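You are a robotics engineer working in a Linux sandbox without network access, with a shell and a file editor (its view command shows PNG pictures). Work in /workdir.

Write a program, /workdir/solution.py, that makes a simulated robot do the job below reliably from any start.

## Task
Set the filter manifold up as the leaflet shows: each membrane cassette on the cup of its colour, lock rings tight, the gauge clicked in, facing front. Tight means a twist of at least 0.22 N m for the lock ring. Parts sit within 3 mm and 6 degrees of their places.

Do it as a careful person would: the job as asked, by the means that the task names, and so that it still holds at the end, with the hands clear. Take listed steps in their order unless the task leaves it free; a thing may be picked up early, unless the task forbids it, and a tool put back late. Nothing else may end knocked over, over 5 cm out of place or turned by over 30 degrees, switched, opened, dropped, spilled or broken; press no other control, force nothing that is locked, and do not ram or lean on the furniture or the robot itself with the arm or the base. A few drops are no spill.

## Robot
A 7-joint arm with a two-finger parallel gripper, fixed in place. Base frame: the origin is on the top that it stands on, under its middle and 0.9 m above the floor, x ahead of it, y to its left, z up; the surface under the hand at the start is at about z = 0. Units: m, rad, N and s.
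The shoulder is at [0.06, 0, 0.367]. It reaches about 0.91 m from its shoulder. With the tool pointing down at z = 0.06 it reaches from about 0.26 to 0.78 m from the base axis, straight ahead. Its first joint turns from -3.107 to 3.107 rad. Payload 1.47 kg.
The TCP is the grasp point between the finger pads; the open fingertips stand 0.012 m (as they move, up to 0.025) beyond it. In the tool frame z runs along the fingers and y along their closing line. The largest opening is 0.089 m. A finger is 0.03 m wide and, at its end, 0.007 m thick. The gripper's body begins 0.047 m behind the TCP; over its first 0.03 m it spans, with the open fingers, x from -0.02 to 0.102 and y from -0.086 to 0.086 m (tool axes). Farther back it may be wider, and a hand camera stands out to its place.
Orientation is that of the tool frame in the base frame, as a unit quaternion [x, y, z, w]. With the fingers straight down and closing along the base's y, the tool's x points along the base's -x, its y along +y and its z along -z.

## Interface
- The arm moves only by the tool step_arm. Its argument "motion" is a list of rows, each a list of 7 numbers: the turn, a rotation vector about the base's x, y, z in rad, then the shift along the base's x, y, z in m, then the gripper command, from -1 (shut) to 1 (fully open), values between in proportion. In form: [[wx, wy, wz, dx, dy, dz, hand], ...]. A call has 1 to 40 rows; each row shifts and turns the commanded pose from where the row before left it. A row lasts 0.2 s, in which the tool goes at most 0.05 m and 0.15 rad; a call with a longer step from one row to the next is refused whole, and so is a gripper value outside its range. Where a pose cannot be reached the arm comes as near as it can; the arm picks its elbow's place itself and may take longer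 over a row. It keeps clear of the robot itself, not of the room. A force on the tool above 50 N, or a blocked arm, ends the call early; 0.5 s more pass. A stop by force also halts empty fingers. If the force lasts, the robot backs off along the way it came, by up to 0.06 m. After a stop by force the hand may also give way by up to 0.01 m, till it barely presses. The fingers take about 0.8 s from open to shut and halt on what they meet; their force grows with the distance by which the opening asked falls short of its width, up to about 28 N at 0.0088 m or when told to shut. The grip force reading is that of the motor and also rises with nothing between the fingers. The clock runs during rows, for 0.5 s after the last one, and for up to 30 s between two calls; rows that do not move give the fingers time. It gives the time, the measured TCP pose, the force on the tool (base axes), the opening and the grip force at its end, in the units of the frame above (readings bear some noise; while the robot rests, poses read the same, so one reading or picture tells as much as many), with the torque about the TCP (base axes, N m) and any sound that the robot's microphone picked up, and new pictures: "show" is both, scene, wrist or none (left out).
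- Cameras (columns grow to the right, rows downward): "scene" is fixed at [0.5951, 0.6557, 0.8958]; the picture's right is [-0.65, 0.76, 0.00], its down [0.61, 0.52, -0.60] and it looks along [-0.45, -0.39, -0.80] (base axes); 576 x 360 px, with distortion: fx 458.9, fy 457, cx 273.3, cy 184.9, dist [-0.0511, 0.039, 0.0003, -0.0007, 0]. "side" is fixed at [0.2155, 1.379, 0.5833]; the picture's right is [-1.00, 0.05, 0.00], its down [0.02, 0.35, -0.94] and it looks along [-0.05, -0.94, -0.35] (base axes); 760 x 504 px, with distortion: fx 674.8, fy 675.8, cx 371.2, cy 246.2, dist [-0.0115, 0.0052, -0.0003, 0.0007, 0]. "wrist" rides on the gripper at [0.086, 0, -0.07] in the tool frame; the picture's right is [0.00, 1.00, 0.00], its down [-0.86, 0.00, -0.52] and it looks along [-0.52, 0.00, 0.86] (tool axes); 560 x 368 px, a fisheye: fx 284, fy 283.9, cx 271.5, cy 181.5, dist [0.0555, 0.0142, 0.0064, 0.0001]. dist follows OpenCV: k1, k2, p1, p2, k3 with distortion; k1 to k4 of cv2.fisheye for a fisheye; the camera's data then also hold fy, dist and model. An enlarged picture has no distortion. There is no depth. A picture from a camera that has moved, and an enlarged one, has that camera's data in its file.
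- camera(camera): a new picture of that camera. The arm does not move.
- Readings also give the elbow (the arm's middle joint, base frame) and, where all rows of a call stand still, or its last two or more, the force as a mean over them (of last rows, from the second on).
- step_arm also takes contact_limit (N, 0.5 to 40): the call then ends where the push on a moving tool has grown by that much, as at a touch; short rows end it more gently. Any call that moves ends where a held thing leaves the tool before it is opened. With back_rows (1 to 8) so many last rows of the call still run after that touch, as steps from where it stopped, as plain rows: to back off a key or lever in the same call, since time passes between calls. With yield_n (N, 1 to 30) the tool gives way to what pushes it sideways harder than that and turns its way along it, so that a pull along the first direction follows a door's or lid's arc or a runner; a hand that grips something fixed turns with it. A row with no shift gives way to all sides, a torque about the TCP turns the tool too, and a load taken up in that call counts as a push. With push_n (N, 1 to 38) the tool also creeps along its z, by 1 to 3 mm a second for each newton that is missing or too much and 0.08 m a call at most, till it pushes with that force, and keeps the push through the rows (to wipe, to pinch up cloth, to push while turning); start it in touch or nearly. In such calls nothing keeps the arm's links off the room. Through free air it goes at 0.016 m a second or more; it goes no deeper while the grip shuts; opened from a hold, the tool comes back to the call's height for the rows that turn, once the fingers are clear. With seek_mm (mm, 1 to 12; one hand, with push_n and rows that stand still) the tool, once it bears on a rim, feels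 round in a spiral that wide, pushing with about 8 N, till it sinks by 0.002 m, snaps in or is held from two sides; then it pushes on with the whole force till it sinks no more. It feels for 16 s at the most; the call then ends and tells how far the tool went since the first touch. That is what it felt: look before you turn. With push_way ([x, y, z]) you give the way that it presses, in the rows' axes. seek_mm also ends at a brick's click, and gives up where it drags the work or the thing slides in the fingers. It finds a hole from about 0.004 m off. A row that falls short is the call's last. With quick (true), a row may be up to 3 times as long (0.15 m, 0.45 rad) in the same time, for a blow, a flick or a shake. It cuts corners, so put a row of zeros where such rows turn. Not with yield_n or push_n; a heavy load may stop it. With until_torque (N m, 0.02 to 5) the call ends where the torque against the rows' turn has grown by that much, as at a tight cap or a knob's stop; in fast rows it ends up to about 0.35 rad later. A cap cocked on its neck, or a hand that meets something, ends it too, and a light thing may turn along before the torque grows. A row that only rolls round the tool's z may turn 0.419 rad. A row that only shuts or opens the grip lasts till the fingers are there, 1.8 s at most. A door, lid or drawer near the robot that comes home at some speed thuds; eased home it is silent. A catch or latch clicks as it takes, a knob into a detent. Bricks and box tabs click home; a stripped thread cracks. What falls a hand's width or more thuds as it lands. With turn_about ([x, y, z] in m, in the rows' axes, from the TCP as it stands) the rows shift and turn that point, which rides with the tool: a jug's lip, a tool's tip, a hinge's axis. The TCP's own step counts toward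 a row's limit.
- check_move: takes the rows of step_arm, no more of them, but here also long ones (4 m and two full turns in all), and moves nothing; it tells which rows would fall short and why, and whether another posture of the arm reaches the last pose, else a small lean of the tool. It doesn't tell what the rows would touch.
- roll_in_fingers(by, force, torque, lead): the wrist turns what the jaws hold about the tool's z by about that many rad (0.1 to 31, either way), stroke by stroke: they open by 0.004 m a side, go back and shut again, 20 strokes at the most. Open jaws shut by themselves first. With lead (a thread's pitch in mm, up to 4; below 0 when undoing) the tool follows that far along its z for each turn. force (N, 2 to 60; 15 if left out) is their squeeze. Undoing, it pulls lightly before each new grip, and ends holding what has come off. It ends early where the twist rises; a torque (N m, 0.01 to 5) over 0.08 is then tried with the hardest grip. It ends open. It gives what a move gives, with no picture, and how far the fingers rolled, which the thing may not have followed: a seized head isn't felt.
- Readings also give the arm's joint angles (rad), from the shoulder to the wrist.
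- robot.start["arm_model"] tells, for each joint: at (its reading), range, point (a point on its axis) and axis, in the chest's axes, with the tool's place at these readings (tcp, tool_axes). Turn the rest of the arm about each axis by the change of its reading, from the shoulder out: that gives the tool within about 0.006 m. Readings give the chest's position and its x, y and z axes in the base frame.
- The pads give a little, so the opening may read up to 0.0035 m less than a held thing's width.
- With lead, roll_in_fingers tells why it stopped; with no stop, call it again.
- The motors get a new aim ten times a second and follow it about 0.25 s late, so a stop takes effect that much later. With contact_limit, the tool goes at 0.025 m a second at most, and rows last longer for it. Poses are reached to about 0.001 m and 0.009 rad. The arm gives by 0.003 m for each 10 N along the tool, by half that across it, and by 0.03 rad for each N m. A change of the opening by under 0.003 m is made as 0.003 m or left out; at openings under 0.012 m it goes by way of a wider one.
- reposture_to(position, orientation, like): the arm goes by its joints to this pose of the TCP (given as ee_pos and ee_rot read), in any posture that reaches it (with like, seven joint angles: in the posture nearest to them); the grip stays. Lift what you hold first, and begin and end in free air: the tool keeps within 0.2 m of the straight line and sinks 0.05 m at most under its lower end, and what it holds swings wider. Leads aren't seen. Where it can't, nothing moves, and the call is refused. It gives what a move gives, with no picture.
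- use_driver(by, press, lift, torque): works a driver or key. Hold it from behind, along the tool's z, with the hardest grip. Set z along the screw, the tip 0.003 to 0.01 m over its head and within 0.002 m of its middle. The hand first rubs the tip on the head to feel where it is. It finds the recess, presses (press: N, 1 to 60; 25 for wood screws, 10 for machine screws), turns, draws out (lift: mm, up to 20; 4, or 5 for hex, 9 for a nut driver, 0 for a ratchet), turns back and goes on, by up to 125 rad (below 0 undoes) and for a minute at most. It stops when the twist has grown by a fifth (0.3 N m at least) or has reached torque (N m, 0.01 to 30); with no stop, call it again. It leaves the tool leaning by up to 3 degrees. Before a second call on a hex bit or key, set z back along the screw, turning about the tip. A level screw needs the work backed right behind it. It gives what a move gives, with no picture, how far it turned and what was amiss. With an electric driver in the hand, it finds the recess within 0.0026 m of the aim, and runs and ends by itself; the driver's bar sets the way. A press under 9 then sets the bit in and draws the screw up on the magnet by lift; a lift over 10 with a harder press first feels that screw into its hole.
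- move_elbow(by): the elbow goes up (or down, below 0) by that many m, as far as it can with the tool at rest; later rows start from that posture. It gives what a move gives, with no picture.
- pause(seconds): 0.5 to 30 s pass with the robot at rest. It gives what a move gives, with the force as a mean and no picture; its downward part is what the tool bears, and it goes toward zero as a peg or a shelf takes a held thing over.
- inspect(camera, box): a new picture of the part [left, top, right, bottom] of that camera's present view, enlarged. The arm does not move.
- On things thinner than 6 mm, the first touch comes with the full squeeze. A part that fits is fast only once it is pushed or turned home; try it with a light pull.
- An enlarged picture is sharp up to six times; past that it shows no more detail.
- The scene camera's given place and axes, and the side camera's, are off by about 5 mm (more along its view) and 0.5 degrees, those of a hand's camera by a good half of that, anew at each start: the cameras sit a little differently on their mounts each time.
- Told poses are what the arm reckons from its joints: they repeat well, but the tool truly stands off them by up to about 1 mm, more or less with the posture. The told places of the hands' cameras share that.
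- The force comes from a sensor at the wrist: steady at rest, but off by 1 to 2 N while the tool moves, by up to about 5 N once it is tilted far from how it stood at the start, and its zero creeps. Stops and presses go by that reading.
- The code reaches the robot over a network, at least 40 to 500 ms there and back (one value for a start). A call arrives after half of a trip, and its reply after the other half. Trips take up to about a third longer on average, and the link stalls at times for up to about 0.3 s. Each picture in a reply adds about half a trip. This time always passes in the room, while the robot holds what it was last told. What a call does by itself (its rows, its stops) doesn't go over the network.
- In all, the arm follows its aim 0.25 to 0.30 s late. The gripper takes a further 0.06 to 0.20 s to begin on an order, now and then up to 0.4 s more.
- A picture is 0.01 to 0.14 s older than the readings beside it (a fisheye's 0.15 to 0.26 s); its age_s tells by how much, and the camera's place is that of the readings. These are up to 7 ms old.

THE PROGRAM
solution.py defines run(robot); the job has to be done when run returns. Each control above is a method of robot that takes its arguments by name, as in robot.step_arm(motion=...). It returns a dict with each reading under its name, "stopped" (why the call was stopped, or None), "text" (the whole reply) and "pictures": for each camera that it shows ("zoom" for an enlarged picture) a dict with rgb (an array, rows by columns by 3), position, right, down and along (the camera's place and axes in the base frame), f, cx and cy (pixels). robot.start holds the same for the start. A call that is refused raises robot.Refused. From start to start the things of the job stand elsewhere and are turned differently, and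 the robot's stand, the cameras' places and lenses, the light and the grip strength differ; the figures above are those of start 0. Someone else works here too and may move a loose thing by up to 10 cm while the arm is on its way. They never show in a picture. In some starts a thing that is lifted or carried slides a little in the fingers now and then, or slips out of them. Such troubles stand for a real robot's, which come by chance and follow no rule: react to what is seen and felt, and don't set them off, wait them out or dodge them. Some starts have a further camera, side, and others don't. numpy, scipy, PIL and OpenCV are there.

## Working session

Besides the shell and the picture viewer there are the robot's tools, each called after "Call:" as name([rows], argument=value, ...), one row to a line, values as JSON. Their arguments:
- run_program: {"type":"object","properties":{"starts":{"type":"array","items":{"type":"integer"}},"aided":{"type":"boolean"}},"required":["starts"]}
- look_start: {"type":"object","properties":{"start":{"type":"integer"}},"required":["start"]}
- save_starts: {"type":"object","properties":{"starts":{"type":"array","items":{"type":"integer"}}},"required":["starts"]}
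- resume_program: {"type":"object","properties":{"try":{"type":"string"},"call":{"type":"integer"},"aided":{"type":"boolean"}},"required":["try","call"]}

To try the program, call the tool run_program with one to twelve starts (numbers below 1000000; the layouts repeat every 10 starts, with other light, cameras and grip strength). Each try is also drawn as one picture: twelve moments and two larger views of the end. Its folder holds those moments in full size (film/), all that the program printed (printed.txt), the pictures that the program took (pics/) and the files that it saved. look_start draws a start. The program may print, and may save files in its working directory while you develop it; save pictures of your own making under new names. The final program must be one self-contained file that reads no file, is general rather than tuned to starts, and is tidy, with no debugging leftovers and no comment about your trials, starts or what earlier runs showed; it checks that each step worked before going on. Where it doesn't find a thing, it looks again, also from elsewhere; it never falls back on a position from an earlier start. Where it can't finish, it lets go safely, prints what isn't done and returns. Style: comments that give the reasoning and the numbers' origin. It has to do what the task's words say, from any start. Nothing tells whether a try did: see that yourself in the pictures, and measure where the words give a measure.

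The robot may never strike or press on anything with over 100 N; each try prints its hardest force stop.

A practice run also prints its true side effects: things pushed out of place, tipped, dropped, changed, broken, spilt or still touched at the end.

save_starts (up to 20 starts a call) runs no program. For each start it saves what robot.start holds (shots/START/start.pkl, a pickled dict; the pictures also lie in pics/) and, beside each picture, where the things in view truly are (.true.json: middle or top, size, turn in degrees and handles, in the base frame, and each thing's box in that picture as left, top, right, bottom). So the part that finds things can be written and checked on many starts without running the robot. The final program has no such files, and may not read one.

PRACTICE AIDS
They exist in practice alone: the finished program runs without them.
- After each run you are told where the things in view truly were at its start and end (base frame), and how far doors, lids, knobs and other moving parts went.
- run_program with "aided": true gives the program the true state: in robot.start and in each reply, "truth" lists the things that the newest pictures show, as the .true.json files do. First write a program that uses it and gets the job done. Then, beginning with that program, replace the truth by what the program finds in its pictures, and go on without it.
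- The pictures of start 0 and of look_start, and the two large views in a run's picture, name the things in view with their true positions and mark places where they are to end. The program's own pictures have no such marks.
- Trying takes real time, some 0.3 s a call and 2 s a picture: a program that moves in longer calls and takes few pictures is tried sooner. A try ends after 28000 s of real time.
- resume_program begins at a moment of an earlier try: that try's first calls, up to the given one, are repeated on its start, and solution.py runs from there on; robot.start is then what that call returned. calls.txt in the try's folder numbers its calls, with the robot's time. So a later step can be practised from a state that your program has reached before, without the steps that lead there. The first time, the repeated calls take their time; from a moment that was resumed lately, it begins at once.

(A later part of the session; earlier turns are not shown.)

```bash
cd /workdir; cat src/k_job.py
```

```text
# ---------------------------------------------------------------------------------------------
# Picking, putting and tightening.
# ---------------------------------------------------------------------------------------------
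TOUCH = 7.0  # N; the force reading wanders by 2 N while the tool moves
TIGHT = 0.36  # N m; well over the 0.22 asked for, as readings scatter, and under the 0.5 that the pads pass on
PATIENCE = 10  # troubles in a row


@dataclass(eq=False)
class Held:
    part: Part
    hold: Hold
    grasp: np.ndarray


class Job:
    def __init__(self, robot):
        self.bench = Bench()
        self.arm = Arm(robot)
        self.eye = Eye(self.arm, self.bench)
        self.scout = Scout(self.arm, self.eye, self.bench)
        self.planner = Planner(self.arm, self.eye, self.bench)
        self.held = None
        self.way_out = []  # tool poses that lead from where the hand works back into free air

    def travel(self, joints, tool):
        """Go to the hover posture for a tool pose."""
        balls = hand_balls(self.arm.opening)
        if self.held:
            balls = np.r_[balls, as_balls(carry(np.linalg.inv(self.held.grasp), self.held.part.kind.corners))]
        arrived = self.arm.travel(joints, balls, self.bench.solids(), CLEAR_HEIGHT)
        if not arrived:
            self.planner.refused.append(tool)
        return arrived

    def go_in(self, tools, step=4 * MM):
        """From the hover down to the last pose, feeling for contact; returns how far short it stopped."""
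        self.way_out = [tools[-2], tools[0]]
        if self.arm.move(tools[-2], step=5 * MM, contact_limit=TOUCH):
            self.arm.move(tools[-1], step=step, contact_limit=TOUCH)
        if "blocked" in str(self.arm.state["stopped"]):
            self.planner.refused.append(tools[-1])
        return self.arm.tool[2, 3] - tools[-1][2, 3]

    def go_out(self):
        while self.way_out:
            if self.arm.tool[2, 3] < self.way_out[0][2, 3] - MM:
                feeling = dict(contact_limit=20) if self.held and len(self.way_out) > 1 else {}
                if not self.arm.move(self.way_out[0], step=8 * MM, **feeling) and feeling:
                    self.ease()
                    self.let_go()
                    raise Failed("the part is caught")
            del self.way_out[0]

    def ease(self):
        """Take the load off the arm, which would spring by 3 mm for each 10 N when the fingers open."""
        self.arm.move(shifted(self.arm.aim, (self.arm.tool - self.arm.aim)[2, 3] * UP))

    def squeeze(self, hold):
        self.arm.grip(hold.width * MM - SQUEEZE)
        if abs(self.arm.width - hold.width * MM) > 4 * MM:  # the pads give by up to 3.5 mm
            self.arm.grip(hold.width * MM + 2 * FINGER_GAP)
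            raise Failed("the fingers did not close on the part")

    def let_go(self):
        hold, self.held, self.arm.holding = self.held.hold, None, None
        self.arm.grip(hold.width * MM + 2 * RELEASE_GAP)

    def measure_part(self, part):
        """Measure a loose part from the hover; returns the change of its pose, or None if it isn't there."""
        view = self.eye.close(part.middle, part.kind.size + 0.012)
        others = self.bench.shapes(part.middle, part.frame)
        frame, quality = locate([view], part.kind, part.frame, 9, others, np.radians([0, -8, 8]))
        if quality < 0.65 * part.kind.clarity:
            return None
        change, part.frame = frame @ np.linalg.inv(part.frame), frame
        return change

    def measure_grasp(self):
        kind, grasp = self.held.part.kind, self.held.grasp
        view = self.eye.close(carry(self.arm.tool @ np.linalg.inv(grasp), [kind.middle])[0], kind.size + 0.02)
        frame, quality = locate_held(view, kind, view.tool @ np.linalg.inv(grasp))
        if quality > 0.5 * kind.clarity:
            self.held.grasp = np.linalg.inv(frame) @ view.tool

    def pick(self, part, goal):
        """Take a part in a grasp that also serves at the goal; False if there is no such grasp."""
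        for _ in range(8):
            plan = self.planner.transfer(part, part_stop(part), goal)
            if not plan:
                return False
            hold, grasp, leg = plan
            self.arm.grip(hold.width * MM + 2 * FINGER_GAP)
            if not self.travel(leg.joints, leg.tools[-1]):
                continue
            change = self.measure_part(part)
            if change is None:
                self.planner.refused.append(leg.tools[-1])
                self.bench.loose.remove(part)
                raise Failed("the part is not seen where it was")
            tools = change @ leg.tools
            if np.abs(tools - leg.tools)[-1, :3, 3].max() > 3 * MM:
                continue
            if not self.arm.reaches(tools[2:]):
                self.planner.refused.append(leg.tools[-1])
                continue
            self.bench.loose.remove(part)
            if self.go_in(tools) > 2 * MM:
                self.planner.refused.append(leg.tools[-1])
                raise Failed("the fingers met something on the way to the part")
            self.squeeze(hold)
            self.held, self.arm.holding = Held(part, hold, grasp), self.arm.width
            self.go_out()
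            self.measure_grasp()
            return True
        raise Failed("the part could not be reached")

    def bring(self, stop):
        """Carry the held part over a stop; returns the way in and the part's pose there, or None if there is no way."""
        for _ in range(8):
            leg = self.planner.leg(self.held.part, self.held.hold, self.held.grasp, stop)
            if not leg:
                break
            if not self.travel(leg.joints, leg.tools[-1]):
                continue
            self.measure_grasp()
            frame = leg.frame
            if stop.seat:
                in_hand = (self.held.part.kind.shape, self.arm.tool @ np.linalg.inv(self.held.grasp))
                if not self.scout.measure_seat(stop.seat, in_hand):
                    self.planner.refused.append(leg.tools[-1])
                    raise Failed("the seat is not seen where it was")
                frame = pose(frame[:3, :3], stop.seat.place_of(self.held.part.kind.release)[:3, 3])
            tools = way_in(frame @ self.held.grasp, stop.rise)
            if np.abs((tools - leg.tools)[-1] * [1, 1, 1, 20]).max() > 0.07:  # 4 degrees or 3.5 mm: plan anew
                continue
            if self.arm.reaches(tools[2:]):
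                return tools, frame
            self.planner.refused.append(leg.tools[-1])
        return None

    def park(self, stops):
        """Put the held part down at the first of some stops that takes it."""
        for stop in stops:
            way = self.bring(stop)
            if way and self.go_in(way[0]) < 4 * MM:
                self.bench.add(Part(self.held.part.kind, way[1], self.held.part.shade))
                self.let_go()
                return self.go_out()
            self.go_out()
        raise Failed("no place was found to put the part down")

    def fetch(self, kind, seat):
        """Get a part for this seat into the hand, putting it down and taking it anew if no one grasp will do.

        The outermost go first, which makes room for those beside the stand.
        """
        goal = seat_stop(kind, seat)
        for _ in range(4):
            parts = [p for p in self.bench.loose if p.kind is kind and (kind is not CASSETTE or p.shade == seat.name)]
            if not parts:
                raise Failed("the part has not been found")
            parts.sort(key=lambda part: (part.frame[2, 3] < 0.04, -np.linalg.norm(part.middle - SHOULDER)))
            if any(self.pick(part, goal) for part in parts):
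                return
            ways = ((part, stop) for part in parts for stop in self.planner.parkings(part))
            stop = next((stop for part, stop in ways if self.pick(part, stop)), None)
            if not stop:
                break
            self.park([stop, *self.planner.parkings(self.held.part)])
        raise Failed("no grasp was found that brings the part to its seat")

    def insert(self, seat):
        """Lower the held part onto its seat and let go."""
        kind = self.held.part.kind
        for _ in range(3):
            way = self.bring(seat_stop(kind, seat))
            if not way:
                raise Failed("the part can't be brought to its seat as it is held")
            tools, self.arm.heard = way[0], ""
            tools[-1, 2, 3] -= 1.2 * MM  # to be sure of reaching the seat despite the errors in height
            if self.go_in(tools, 3 * MM) > 1.7 * MM and self.planner.untried(tools[-1]):
                # It may stand on a chamfer, which guides it under a firmer push.
                self.arm.move(shifted(tools[-1], -2 * MM * UP), step=2 * MM, contact_limit=2 * TOUCH)
            if self.arm.tool[2, 3] - tools[-1, 2, 3] < 4.2 * MM:
                if kind is GAUGE:
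                    seat.fast = self.press(tools[-1], 24)
                self.ease()
                self.let_go()
                return self.go_out()
            self.go_out()
        raise Failed("the part would not go onto its seat")

    def press(self, tool, force):
        """Push the gauge on till it is heard to click.  That takes up to 20 N, under which the arm gives by 6 mm."""
        if "snap" not in self.arm.heard:
            self.arm.move(shifted(tool, -force * 0.4 * MM * UP), step=1.5 * MM, contact_limit=force)
        return "snap" in self.arm.heard

    def reach_over(self, seat, tips, width, lengths):
        """Hover over a seat for an upright stroke (see Planner.stroke); returns its way in and its angle."""
        self.arm.grip(width * MM + 2 * FINGER_GAP)
        for _ in range(8):
            plan = self.planner.stroke(seat, tips, width, lengths)
            if not plan:
                break
            (start, angle, joints), before = plan, seat.frame
            sweep = start @ pose(turn(2, np.linspace(0, angle, 4)))
            if self.travel(joints, start) and self.arm.reaches(sweep) and self.scout.measure_seat(seat):
                start = shifted(start, (seat.frame - before)[:3, 3])
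                return [shifted(start, height * UP) for height in (HOVER, 0.02, 0)], angle
            self.planner.refused.append(start)
        raise Failed("the hand found no way down onto the seat")

    def press_home(self, seat):
        """Push on the gauge's top with shut fingers, for when it slid between the pads instead of clicking in."""
        tools, _ = self.reach_over(seat, GAUGE.seat + 2 * GAUGE.middle[2] / MM, 0, [0])
        self.arm.grip(0)
        self.arm.heard = ""
        self.go_in(tools)
        heard = self.press(tools[-1], 32)
        self.go_out()
        gauge = self.scout.look_on(seat, seat.stack.pop(), in_view=True)
        # It stands 1.4 mm higher before it clicks, so a silent one counts only if it is seen to be down.
        seat.fast = GAUGE in seat.stack and (heard or (gauge.frame - seat.fitted(GAUGE))[2, 3] < 0.7 * MM)

    def tighten(self, seat):
        """Screw a lock ring down and nip it up.

        The pads take what will be its top 7 mm, which keeps the palm 2 mm above the funnel.
        """
        hold = RING.holds[0]
        tools, angle = self.reach_over(seat, RING.seat + 24, hold.width, [12, 9, 6, 4, 2])
        if self.go_in(tools) > 2 * MM:
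            raise Failed("the fingers met something on the way to the ring")
        try:
            twist = self.screw(tools[-1], angle)
        finally:
            self.arm.grip(hold.width * MM + 2 * RELEASE_GAP)
            self.way_out = [shifted(self.arm.aim, HOVER * UP)]
        self.go_out()
        ring = self.scout.look_on(seat, seat.stack.pop(), in_view=True)
        seat.fast = RING in seat.stack and twist > 0.27 and (ring.frame - seat.place_of(RING.seat))[2, 3] < 2 * MM

    def screw(self, start, angle):
        """Turn a ring clockwise in strokes; returns the greatest twist that it was felt to bear.

        The thread takes 19 rad at 0.03 N m; then the twist rises by 0.8 N m a rad.  So the ring is run down
        till the twist rises, and then turned in steps that add 0.06 N m each.  The reading chatters, so three
        of them are averaged.  If it no longer rises, the pads are slipping.
        """
        def turned():
            return (0.3 - rotation_vector(self.arm.aim[:3, :3] @ start[:3, :3].T)[2]) % (2 * np.pi) - 0.3

        def turn_to(goal, **limits):  # by way of the middle, so that the way round is never in doubt
            return self.arm.move(*start @ pose(turn(2, [(turned() + goal) / 2, goal])), **limits)

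        hold, twists, greatest = RING.holds[0], None, 0.0
        for _ in range(int(28 / angle) + 2):
            self.arm.rest()
            zero = self.arm.state["ft_torque"][2]
            self.squeeze(hold)
            while turned() < angle - 0.08:
                if twists is None:
                    twists = None if turn_to(angle, step_angle=0.11, until_torque=0.15) else [0.0, 0.0]
                    continue
                self.arm.move(start @ pose(turn(2, turned() + 0.08)))
                twists.append(self.arm.state["ft_torque"][2] - zero)
                greatest = max(greatest, np.mean(twists[-3:]))
                if greatest > TIGHT or len(twists) > 25:
                    return greatest
                if len(twists) > 8 and np.mean(twists[-5:]) < 0.1:  # it was only a rough spot
                    twists = None
            self.arm.grip(hold.width * MM + 2 * RELEASE_GAP)
            turn_to(0, step_angle=0.4)
        return greatest

    def fit(self, kind, seat):
        """Do one step of the leaflet, or what is left of it."""
        if kind not in seat.stack:
            self.fetch(kind, seat)
            self.insert(seat)
            self.scout.look_on(seat, kind, in_view=True)
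            if kind not in seat.stack:
                seat.fast = False
                raise Failed("the part does not sit right")
        if kind in (RING, GAUGE) and not seat.fast:
            (self.tighten if kind is RING else self.press_home)(seat)
            if not seat.fast:
                raise Failed("the part is not fast")

    def regain(self, place, kind, seat):
        """After a trouble at a place in some step: get clear, free the hand and find out how things stand."""
        self.go_out()
        if self.held:
            self.park(self.planner.parkings(self.held.part))
        if self.bench.missing(kind) and kind not in seat.stack and np.linalg.norm((place - seat.middle)[:2]) < 0.06:
            self.scout.look_on(seat, kind)
        self.scout.audit(place)
        self.scout.search(place)

    def work(self):
        """Take the leaflet's steps in their order, each time the first that isn't done."""
        self.scout.survey()
        troubles, place = 0, None
        while self.bench.steps_left():
            kind, seat = self.bench.steps_left()[0]
            try:
                if place is not None:
                    self.regain(place, kind, seat)
                    place = None
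                else:
                    self.fit(kind, seat)
                    troubles, self.planner.refused = 0, []
            except Failed as trouble:
                print(f"{kind.name} ({seat.name}): {trouble}")
                troubles += 1
                if place is None or isinstance(trouble, Slipped):
                    place = self.arm.tool[:3, 3]
                if isinstance(trouble, Slipped):
                    self.let_go()
                if troubles > PATIENCE:
                    raise Failed("too many troubles in a row") from trouble

    def leave(self):
        """Get the hand clear.  A part that is still in it is lowered till it touches something, and let go."""
        if self.held:
            here = self.arm.aim
            self.arm.holding = None
            self.arm.move(shifted(here, -here[2, 3] * UP), step=4 * MM, contact_limit=TOUCH)
            self.let_go()
            self.way_out = self.way_out or [here]
        self.go_out()
        raised = shifted(self.arm.aim, 0.05 * UP)
        if self.arm.reaches([raised]):
            self.arm.move(raised, contact_limit=2 * TOUCH)


def run(robot):
    job = Job(robot)
    try:
        job.work()
    except (Failed, robot.Refused) as trouble:
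        left = ", ".join(f"{kind.name} ({seat.name})" for kind, seat in job.bench.steps_left())
        print(f"Stopped: {trouble}.  Not done: {left or 'the whole job'}.")
    else:
        print("The manifold is set up.")
    job.leave()
```

```bash
cd /workdir; cat src/a_head.py src/b_kin.py src/c_body.py src/d_arm.py
```

```text
"""Set up the three-cup filter manifold in the leaflet's order.

The wrist camera surveys the bench; then supports, cassettes, funnels, lock rings and the gauge are
fitted one by one.  Each part is measured just before it is gripped, again in the fingers, and once
more on its seat.  Lengths are in metres and angles in radians unless a name or comment says mm.
"""
import copy
import heapq
from dataclasses import dataclass, field
from functools import cache, cached_property, lru_cache
from itertools import combinations, permutations

import cv2
import numpy as np
from scipy.optimize import least_squares
from scipy.spatial.transform import Rotation

MM = 0.001
UP = np.array([0.0, 0.0, 1.0])


class Failed(Exception):
    """A step did not work; the text says which and why."""


class Slipped(Failed):
    """The part in the fingers got away."""


def unit(v):
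    return v / np.maximum(np.linalg.norm(v, axis=-1, keepdims=True), 1e-12)


def wrap(angle):
    return (angle + np.pi) % (2 * np.pi) - np.pi


def turn(axis, angle):
    """Rotation matrices about coordinate axis 0, 1 or 2, for one angle or an array of them."""
    angle = np.asarray(angle, float)
    i, j = (axis + 1) % 3, (axis + 2) % 3
    m = np.zeros(angle.shape + (3, 3))
    m[..., axis, axis] = 1
    m[..., i, i] = m[..., j, j] = np.cos(angle)
    m[..., j, i] = np.sin(angle)
    m[..., i, j] = -np.sin(angle)
    return m


def rotation(vector):
    return Rotation.from_rotvec(vector).as_matrix()


def rotation_vector(matrix):
    return Rotation.from_matrix(matrix).as_rotvec()


def pose(axes=None, place=None):
    """4 x 4 transforms from axes (as columns) and places; either may be a stack."""
    axes = np.eye(3) if axes is None else np.asarray(axes, float)
    place = np.zeros(3) if place is None else np.asarray(place, float)
    m = np.zeros(np.broadcast_shapes(axes.shape[:-2], place.shape[:-1]) + (4, 4))
    m[..., :3, :3], m[..., :3, 3], m[..., 3, 3] = axes, place, 1
    return m


def shifted(frame, by):
    moved = frame.copy()
    moved[..., :3, 3] += by
    return moved


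def carry(frame, points):
    """Points (n x 3) given in a frame, or in each of a stack of frames, in the frame's parent."""
    return np.asarray(points) @ np.swapaxes(frame[..., :3, :3], -1, -2) + frame[..., None, :3, 3]


def angle_between(a, b):
    return np.arccos(np.clip(np.sum(unit(a) * unit(b), axis=-1), -1, 1))


def in_line(places):
    """A level frame in the middle of some places, with x from the first to the last."""
    span = places[-1] - places[0]
    return pose(turn(2, np.arctan2(span[1], span[0])), np.mean(places, 0))


# ---------------------------------------------------------------------------------------------
# Kinematics.  The lengths and ranges are those of robot.start["arm_model"].  The joints turn
# about z and y in turn; each entry of LINKS leads from one joint to the next.
# ---------------------------------------------------------------------------------------------
LINKS = np.array([[0.06, 0, 0.367], [0, 0, 0], [0, 0, 0.293], [0.0525, 0, 0],
                  [-0.0775, 0, 0.3425], [0, 0, 0], [-0.076, 0, 0.097]])
SHOULDER = LINKS[0]
FLANGE_TO_TCP = pose(turn(2, np.pi), [0, 0, 0.1498])
JOINT_LOW = np.array([-3.05, -2.02, -3.05, -0.05, -3.05, -1.65, -3.05])
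JOINT_HIGH = np.array([3.05, 2.05, 3.05, 3.15, 3.05, 3.1, 3.05])


def link_frames(joints):
    """The frames of the seven links and, last, of the tool, for joint angles (... x 7)."""
    frames, frame = [], np.eye(4)
    for i in range(7):
        frame = frame @ pose(turn(2 - i % 2, joints[..., i]), LINKS[i])
        frames.append(frame)
    return frames + [frame @ FLANGE_TO_TCP]


def solve_joints(tool, last_joint):
    """Closed-form inverse kinematics with the last joint as the free parameter.

    The last joint fixes the wrist's centre, its distance from the shoulder fixes the elbow's bend,
    and the forearm has to be square to the sixth axis.  That leaves two swivels of the elbow times
    two ways of the shoulder: the result is ... x 4 x 7, with NaN where there is no solution.
    """
    link6 = tool[..., :3, :3] @ turn(2, -np.pi - np.asarray(last_joint))
    reach = tool[..., :3, 3] - link6 @ (LINKS[6] + FLANGE_TO_TCP[:3, 3]) - SHOULDER
    upper, fore = LINKS[2] + LINKS[3], LINKS[4]
    lengths = np.linalg.norm([upper, fore], axis=1)
    found = []
    with np.errstate(invalid="ignore", divide="ignore"):
        bend = np.arccos((np.sum(reach ** 2, -1) - np.sum(lengths ** 2)) / (2 * lengths.prod()))
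        q4 = bend + np.arctan2(upper[0], upper[2]) - np.arctan2(fore[0], fore[2])
        chord = upper + turn(1, q4) @ fore
        lead = (q4 - np.arctan2(chord[..., 0], chord[..., 2]))[..., None]
        line, sixth = unit(reach), link6[..., 1]
        along = np.sum(line * sixth, -1, keepdims=True)
        across = unit(sixth - along * line)
        share = -along / np.tan(lead) / np.sqrt(1 - along ** 2)
        for swivel in (1, -1):
            side = share * across + swivel * np.sqrt(1 - share ** 2) * np.cross(line, across)
            forearm, hinge = line * np.cos(lead) + side * np.sin(lead), np.cross(line, side)
            link4 = np.stack([np.cross(hinge, forearm), hinge, forearm], -1)
            s, w = link4 @ turn(1, -q4), np.swapaxes(link4, -1, -2) @ link6
            q5, q6 = np.arctan2(-w[..., 0, 1], w[..., 1, 1]), np.arctan2(-w[..., 2, 0], w[..., 2, 2])
            for way in (1, -1):
                q1 = np.arctan2(way * s[..., 1, 2], way * s[..., 0, 2])
                q2 = way * np.arccos(np.clip(s[..., 2, 2], -1, 1))
                q3 = np.arctan2(way * s[..., 2, 1], -way * s[..., 2, 0])
                found.append(np.stack(np.broadcast_arrays(q1, q2, q3, q4, q5, q6, wrap(last_joint)), -1))
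    return np.stack(found, -2)


def joint_room(joints):
    """How far the nearest joint is from the end of its range (negative beyond it)."""
    return np.nan_to_num(np.minimum(joints - JOINT_LOW, JOINT_HIGH - joints).min(-1), nan=-1.0)


def tool_rates(joints):
    """The tool's pose, and its shift and turn for each joint's turn (... x 7 x 6).  A radian counts as 0.3 m."""
    frames = np.stack(link_frames(joints), -3)
    hand = frames[..., 7, :3, :]
    axes = np.stack([frames[..., i, :3, 2 - i % 2] for i in range(7)], -2)
    return hand, np.concatenate([np.cross(axes, hand[..., None, :, 3] - frames[..., :7, :3, 3]), 0.3 * axes], -1)


def agility(joints):
    """The tool's speed in its slowest direction, in m a rad: about 0.13 in plain postures and 0 in singular ones."""
    return np.linalg.svd(tool_rates(joints)[1], compute_uv=False)[..., -1]


def follow(joints, tool):
    """Postures that reach `tool` from nearby ones with the least joint motion; NaN where none does."""
    for _ in range(7):
        hand, rates = tool_rates(joints)
        twist = np.cross(hand[..., :3], tool[..., :3, :3], axis=-2).sum(-1) / 2
        miss = np.concatenate([tool[..., :3, 3] - hand[..., 3], 0.3 * twist], -1)
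        step = rates @ np.linalg.solve(np.swapaxes(rates, -1, -2) @ rates + 2e-5 * np.eye(6), miss[..., None])
        joints = joints + np.clip(step[..., 0], -0.3, 0.3)
    return np.where(np.linalg.norm(miss, axis=-1, keepdims=True) < 0.3 * MM, joints, np.nan)


# ---------------------------------------------------------------------------------------------
# Room to move.  The robot is a set of balls (x, y, z, radius), everything else boxes and drums.
# The sizes are from the robot's description and from measuring it in the fixed cameras' pictures.
# ---------------------------------------------------------------------------------------------
FULL_OPENING = 0.0888
PAD_HALF_WIDTH, PAD_LENGTH, PAD_THICKNESS = 15 * MM, 38 * MM, 7 * MM
ARM_BALLS = [np.array(link) * MM for link in (
    [(0, 0, -80, 46), (0, 0, 0, 50), (0, -45, 0, 48)],
    [(0, -80, 0, 44), (0, -75, 55, 44), (0, -45, 100, 44), (0, -10, 140, 44), (0, 0, 195, 44)],
    [(15, 0, -45, 44), (52, 10, 0, 44), (52, -40, 0, 44)],
    [(0, -75, 0, 42), (-40, -70, 40, 40), (-77, -50, 80, 40), (-77, 0, 100, 40), (-77, 0, 165, 39)],
    [(0, 0, -120, 39), (0, 25, -70, 38), (0, 45, 0, 38)],
    [(0, 0, 0, 40), (-76, 0, -5, 41), (-76, 0, 50, 40)])]


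@dataclass(eq=False)
class Solid:
    """A box with these half sizes, or a drum (radius, half height), to be kept `margin` clear."""
    frame: np.ndarray
    half: tuple
    margin: float = 2 * MM

    def distance(self, points):
        p = np.abs((points - self.frame[:3, 3]) @ self.frame[:3, :3])
        x, y, z = p[..., 0], p[..., 1], p[..., 2]
        over = [a - b for a, b in zip((np.hypot(x, y), z) if len(self.half) == 2 else (x, y, z), self.half)]
        outside = np.sqrt(sum(np.maximum(o, 0) ** 2 for o in over))
        return outside + np.minimum(np.maximum.reduce(over), 0) - self.margin


def box(frame, low, high, margin=2 * MM):
    low, high = np.array(low, float), np.array(high, float)
    return Solid(frame @ pose(place=(low + high) / 2), tuple((high - low) / 2), margin)


def drum(frame, radius, low, high, margin=2 * MM):
    return Solid(frame @ pose(place=[0, 0, (low + high) / 2]), (radius, (high - low) / 2), margin)


# The stand: plate, foot, flange, column and mast, with the margins that the robot's controller keeps.
STAND = [box(pose(), (-0.14, -0.125, 0.064), (0.135, 0.215, 0.10), 5 * MM),
         drum(pose(), 0.11, 0, 0.064, 9 * MM),
         drum(pose(place=[0.06, 0, 0]), 0.063, 0.10, 0.112, 9 * MM),
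         drum(pose(place=[0.06, 0, 0]), 0.047, 0.10, 0.30, 9 * MM),
         drum(pose(place=[-0.11, 0.175, 0]), 0.03, 0.10, 0.55, 15 * MM),
         drum(pose(place=[-0.11, 0.175, 0]), 0.08, 0.55, 0.85, 15 * MM)]
BENCH = box(pose(), (-3, -3, -1), (3, 3, 0), 1.9 * MM)


def fingertip(opening):
    """How far the fingertips stand beyond the TCP: they swing on 55 mm links, from 12 to 25 mm."""
    return np.sqrt(0.055 ** 2 - (opening / 2 - 0.009) ** 2) - 0.030


def hand_balls(opening):
    """The gripper and its camera in the tool frame.  Corners that matter are balls of radius 0."""
    y, z = opening / 2 / MM, fingertip(opening) / MM
    finger = [(x, y + 3.5, z - back, 3.5) for x in (-11.5, -4, 4, 11.5) for back in (3.5, 14, 24, 34.5)]
    finger += [(x, y + out, z, 0) for x in (-15, -7, 0, 7, 15) for out in (0, 7)]
    finger += [(0, y + 7, z - back, 7) for back in (16, 28, 40)]
    finger += [(x, y + 14, z - back, 0) for x in (-7, 7) for back in (9, 24, 39)]
    finger += [(0, y + 10 + 9 * k, z - 44 - 10 * k, 9) for k in range(4)]
    finger += [(0, y / 2 + 36, z / 2 - 84, 10)]
    body = [(x, y, -57, 10) for x in (-12, 0, 12) for y in range(-42, 43, 14)]
    body += [(0, y, -78, 26) for y in (-27, 0, 27)] + [(0, y, -105, 33) for y in (-19, 19)]
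    body += [(0, 0, -135, 41), (0, 0, -170, 40), (-40, 0, -92, 15), (-40, 0, -110, 15)]
    body += [(-55, y, z, 0) for y in (-18, 18) for z in (-80, -122)]
    camera = [(x, y, z, 0) for x, z in ((75, -76), (97, -63), (110, -85), (88, -98)) for y in (-13, 13)]
    camera += [(92.5, 0, -81, 14), (50, 0, -130, 7), (65, 0, -115, 7), (78, 0, -102, 7)]
    return np.r_[finger, np.array(finger) * [1, -1, 1, 1], body, camera] * MM


def as_balls(points):
    return np.c_[points, np.zeros(len(points))]


def gap(centres, radii, solids, far=0.06):
    """The least distance of each set of balls (... x n x 3) from the solids, counted up to `far`."""
    least = np.full(centres.shape[:-2], far)
    middle = centres.mean(-2)
    spread = np.linalg.norm(centres - middle[..., None, :], axis=-1).max(-1) + radii.max()
    for solid in solids:
        near = solid.distance(middle) - spread < least
        if near.any():
            least[near] = np.minimum(least[near], (solid.distance(centres[near]) - radii).min(-1))
    return least


def hand_gap(tools, balls, solids):
    batches = np.array_split(tools.reshape(-1, 4, 4), tools.size // 4000 + 1)  # small batches save memory
    gaps = [gap(carry(batch, balls[:, :3]), balls[:, 3], solids) for batch in batches]
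    return np.concatenate(gaps).reshape(tools.shape[:-2])


def arm_gap(joints, balls, solids):
    """The least distance of the arm from the solids and from itself; `balls` ride on the tool."""
    frames = link_frames(joints)
    large = balls[(balls[:, 3] >= 9 * MM) & (balls[:, 2] > -0.15) & (balls[:, 3] != 10 * MM)]
    links = [(carry(frame, b[:, :3]), b[:, 3]) for frame, b in zip(frames[:6] + frames[7:], ARM_BALLS + [large])]

    def joined(*numbers):
        return (np.concatenate([links[i][0] for i in numbers], -2), np.concatenate([links[i][1] for i in numbers]))

    least = gap(*joined(2, 3, 4, 5), solids)
    for (a, ra), (b, rb) in ((joined(0, 1), joined(4, 5, 6)), (joined(3, 4), joined(6))):
        apart = np.linalg.norm(a[..., :, None, :] - b[..., None, :, :], axis=-1) - ra[:, None] - rb
        least = np.minimum(least, apart.min((-1, -2)) - 6 * MM)
    return least


def crowding(distance, roomy):
    """A cost that is 0 from `roomy` on, 1 at a touch and infinite beyond it."""
    return np.where(distance < 0, np.inf, (1 - np.minimum(distance / roomy, 1)) ** 2)


def rough_postures(tools, now):
    """All postures for tool poses (... x 4 x 4) and their costs, with no regard to obstacles.

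    The wrist is tried all round the tool's axis.  Near the stand only a wrist that is turned
    sideways or inward reaches; elsewhere the plain posture with the elbow up is the cheapest.
    """
    outward = np.einsum("...i,...ij->...j", tools[..., :3, 3] - SHOULDER, tools[..., :3, :3])
    last_joint = np.radians(np.arange(0, 360, 8)) - np.arctan2(outward[..., 1], outward[..., 0])[..., None]
    q = solve_joints(tools[..., None, :, :], last_joint).reshape(*tools.shape[:-2], 4 * 45, 7)
    cost = crowding(joint_room(q) - 0.03, 0.25)
    valid = np.isfinite(cost)
    frames = link_frames(q[valid])
    cost[valid] += angle_between(frames[3][:, :3, 1], np.cross(UP, frames[4][:, :3, 3] - SHOULDER))
    cost[valid] += 0.15 * np.abs(q[valid][:, [2, 4]]).sum(1) + 0.1 * np.abs(q[valid] - now).max(1, initial=0)
    return q, cost


def posture_path(tools, balls, solids, now):
    """The best posture for a short move through `tools`, as (cost, joints at each pose)."""
    q, cost = rough_postures(tools[-1], now)
    order = np.argsort(cost)[:min(30, np.isfinite(cost).sum())]
    if not len(order):
        return np.inf, None
    path = [q[order]]
    for tool in tools[-2::-1]:
        path.insert(0, follow(np.nan_to_num(path[0]), tool))
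    cost = cost[order] + crowding(joint_room(np.array(path)).min(0) - 0.02, 0.25)
    path = np.nan_to_num(path)
    cost += 0.5 * np.abs(np.diff(path[..., :6], axis=0)).max((0, 2), initial=0)
    cost += 2 * crowding(arm_gap(path, balls, solids).min(0), 0.03)
    cost += 2 * crowding(agility(path).min(0) - 0.02, 0.05)  # under 0.03 the controller may stall
    return cost.min(), path[:, cost.argmin()]


def detours(start, goal):
    """Postures worth going by: both ends raised, and plain ones high over the bench."""
    nodes = []
    for joints in (start, goal):
        tool = link_frames(joints)[-1]
        bearing = np.arctan2(tool[1, 3], tool[0, 3] - SHOULDER[0])
        nodes += [[bearing, -0.3, 0, bend, 0, np.pi + 0.3 - bend, joints[6]] for bend in (2.2, 2.5)]
        nodes += [[bearing, -0.45, 0, 2.3, *joints[4:]], [joints[0], joints[1] / 2, joints[2], 2.2, *joints[4:]]]
        for rise in (0.04, 0.08, 0.14, 0.22):
            postures, costs = rough_postures(shifted(tool, rise * UP), joints)
            if np.isfinite(costs).any():
                joints = min(postures[np.isfinite(costs)], key=lambda q: np.linalg.norm(q - joints))
                nodes.append(joints)
    return np.array(nodes)


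def route(start, goal, balls, solids, floor, scatter=0.0):
    """Waypoints between two postures, joined by straight moves in joint space; None if there are none.

    It is the shortest way through a small graph of detours, to which `scatter` adds random ones.
    Away from its ends the hand keeps 25 mm from everything and above `floor`.
    """
    def room(joints):
        tools = link_frames(joints)[-1]
        lowest = (carry(tools, balls[:, :3])[..., 2] - balls[:, 3]).min(-1)
        return np.minimum(hand_gap(tools, balls, solids), arm_gap(joints, balls, solids)), lowest, tools[:, :3, 3]

    end_room, end_low, ends = room(np.array([start, goal]))

    def clear(joints):
        free, lowest, places = room(joints)
        away = np.linalg.norm(places[:, None] - ends, axis=-1)
        aside = np.linalg.norm(places[:, None, :2] - ends[:, :2], axis=-1)
        needed = np.minimum(0.025, (np.minimum(end_room, 0.01) - 3 * MM + 0.1 * away).min(1))
        return (free >= needed) & (lowest >= np.minimum(floor, (end_low - 0.01 + aside).min(1)))

    def passable(a, b):
        steps = np.linspace(a, b, int(np.abs(b - a).max() / 0.035) + 2)
        return clear(steps[::8]).all() and clear(steps).all()

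    nodes = detours(start, goal)
    if scatter:
        nodes = np.r_[nodes, np.random.default_rng().normal(np.tile(nodes, (4, 1)), scatter)]
    nodes = nodes[(joint_room(nodes) > 0.02) & (agility(nodes) > 0.04)]
    nodes = [start, goal, *nodes[clear(nodes)]]
    queue, done = [(0.0, 0.0, [0])], set()
    while queue:
        _, length, path = heapq.heappop(queue)
        here = path[-1]
        if here in done or (len(path) > 1 and not passable(nodes[path[-2]], nodes[here])):
            continue
        if here == 1:
            return [nodes[i] for i in path[1:]]
        done.add(here)
        for i in set(range(len(nodes))) - done:
            so_far = length + np.abs(nodes[i] - nodes[here]).max() + 0.3
            heapq.heappush(queue, (so_far + np.abs(goal - nodes[i]).max(), so_far, path + [i]))
    return None


# ---------------------------------------------------------------------------------------------
# The arm.
# ---------------------------------------------------------------------------------------------
class Arm:
    """Moves in absolute poses.  The robot's rows are relative, so the commanded pose is tracked."""

    def __init__(self, robot):
        self.robot = robot
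        self.state = robot.start
        self.aim = self.tool
        self.opening = min(self.width, FULL_OPENING)
        self.at_rest = False
        self.holding = None  # the width of what the fingers hold
        self.heard = ""

    @property
    def tool(self):
        return pose(Rotation.from_quat(self.state["ee_rot"]).as_matrix(), self.state["ee_pos"])

    @property
    def joints(self):
        return np.array(self.state["joint angles"])

    @property
    def width(self):
        return self.state["grip_width"]

    def note(self, reply):
        """Take in a reply; False if the robot stopped early.  Fingers that close on mean a lost part."""
        self.state, self.at_rest = reply, False
        self.heard += str(reply.get("heard") or "")
        if reply["stopped"]:
            self.aim = self.tool
        if self.holding and (self.width < self.holding - 7 * MM or "left the tool" in str(reply["stopped"])):
            raise Slipped("the part slipped out of the fingers")
        return not reply["stopped"]

    def rest(self):
        """Wait till the arm stands still: it follows 0.3 s late, and pictures are up to 0.26 s old."""
        if not self.at_rest:
            self.note(self.robot.pause(seconds=0.5))
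            self.at_rest = True

    def rows(self, targets, step=np.inf, step_angle=np.inf):
        rows = []
        for start, end in zip([self.aim, *targets], targets):
            shift, spin = end[:3, 3] - start[:3, 3], rotation_vector(end[:3, :3] @ start[:3, :3].T)
            count = int(max(1, np.ceil(np.linalg.norm(shift) / step), np.ceil(np.linalg.norm(spin) / step_angle)))
            rows += [np.r_[spin / count, shift / count, 2 * self.opening / FULL_OPENING - 1].tolist()] * count
        return rows

    def move(self, *targets, step=0.03, step_angle=0.14, **limits):
        """Go straight through some poses, in rows of at most these steps; False if the robot stopped on the way."""
        rows, self.aim = self.rows(targets, step, step_angle), targets[-1]
        return all(self.note(self.robot.step_arm(motion=rows[i:i + 40], **limits)) for i in range(0, len(rows), 40))

    def grip(self, opening):
        self.opening = float(np.clip(opening, 0, FULL_OPENING))
        self.move(self.aim)

    def reaches(self, targets):
        """Whether the controller can go straight through these poses from the present posture."""
        return "would fall short" not in self.robot.check_move(motion=self.rows(targets))["text"]

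    def repose(self, joints):
        """Go to a posture by the joints; False if the controller refuses, as it may with a flipped wrist."""
        tool = link_frames(joints)[-1]
        try:
            reply = self.robot.reposture_to(position=tool[:3, 3].tolist(), like=joints.tolist(),
                                            orientation=Rotation.from_matrix(tool[:3, :3]).as_quat().tolist())
        except self.robot.Refused:
            return False
        self.aim = tool
        if not self.note(reply):
            raise Failed("the arm was stopped on its way")
        return True

    def glide(self, joints, leeway):
        """Take the tool the same way by plain rows, which is gentler.  The controller then places the elbow
        itself, so this is done only where following the tool leads to within `leeway` of the posture."""
        count = int((np.abs(joints - self.joints) / np.r_[[0.2] * 6, 0.4]).max()) + 1
        tools, followed = link_frames(np.linspace(self.joints, joints, count + 1)[1:])[-1], self.joints
        for tool in tools:
            followed = follow(np.nan_to_num(followed), tool)
        if not (np.abs(followed - joints).max() < leeway and self.reaches(tools)):
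            return False
        if not self.move(*tools):
            raise Failed("the arm was stopped on its way")
        return True

    def pass_through(self, waypoint):
        """Go straight to a posture; a part is carried gently, so that it isn't flung far if it slips.

        The controller does not see the room, so it gets legs so short that they leave it no choice of its own.
        """
        if self.holding and self.glide(waypoint, 0.5) and np.abs(waypoint - self.joints).max() < 0.35:
            return True
        legs = int((np.abs(waypoint - self.joints) / [1.2, 0.8, 1.2, 0.8, 1.6, 1.2, 6.2]).max()) + 1
        return all(self.repose(joints) or self.glide(joints, 1.0)
                   for joints in np.linspace(self.joints, waypoint, legs + 1)[1:])

    def travel(self, goal, balls, solids, floor):
        """Go to a posture round the solids; False if there is no way or the robot would not take it."""
        for scatter in (0, 0.2, 0.4):
            waypoints = route(self.joints, goal, balls, solids, floor, scatter)
            if waypoints and all(self.pass_through(waypoint) for waypoint in waypoints):
                return True
        return False
```

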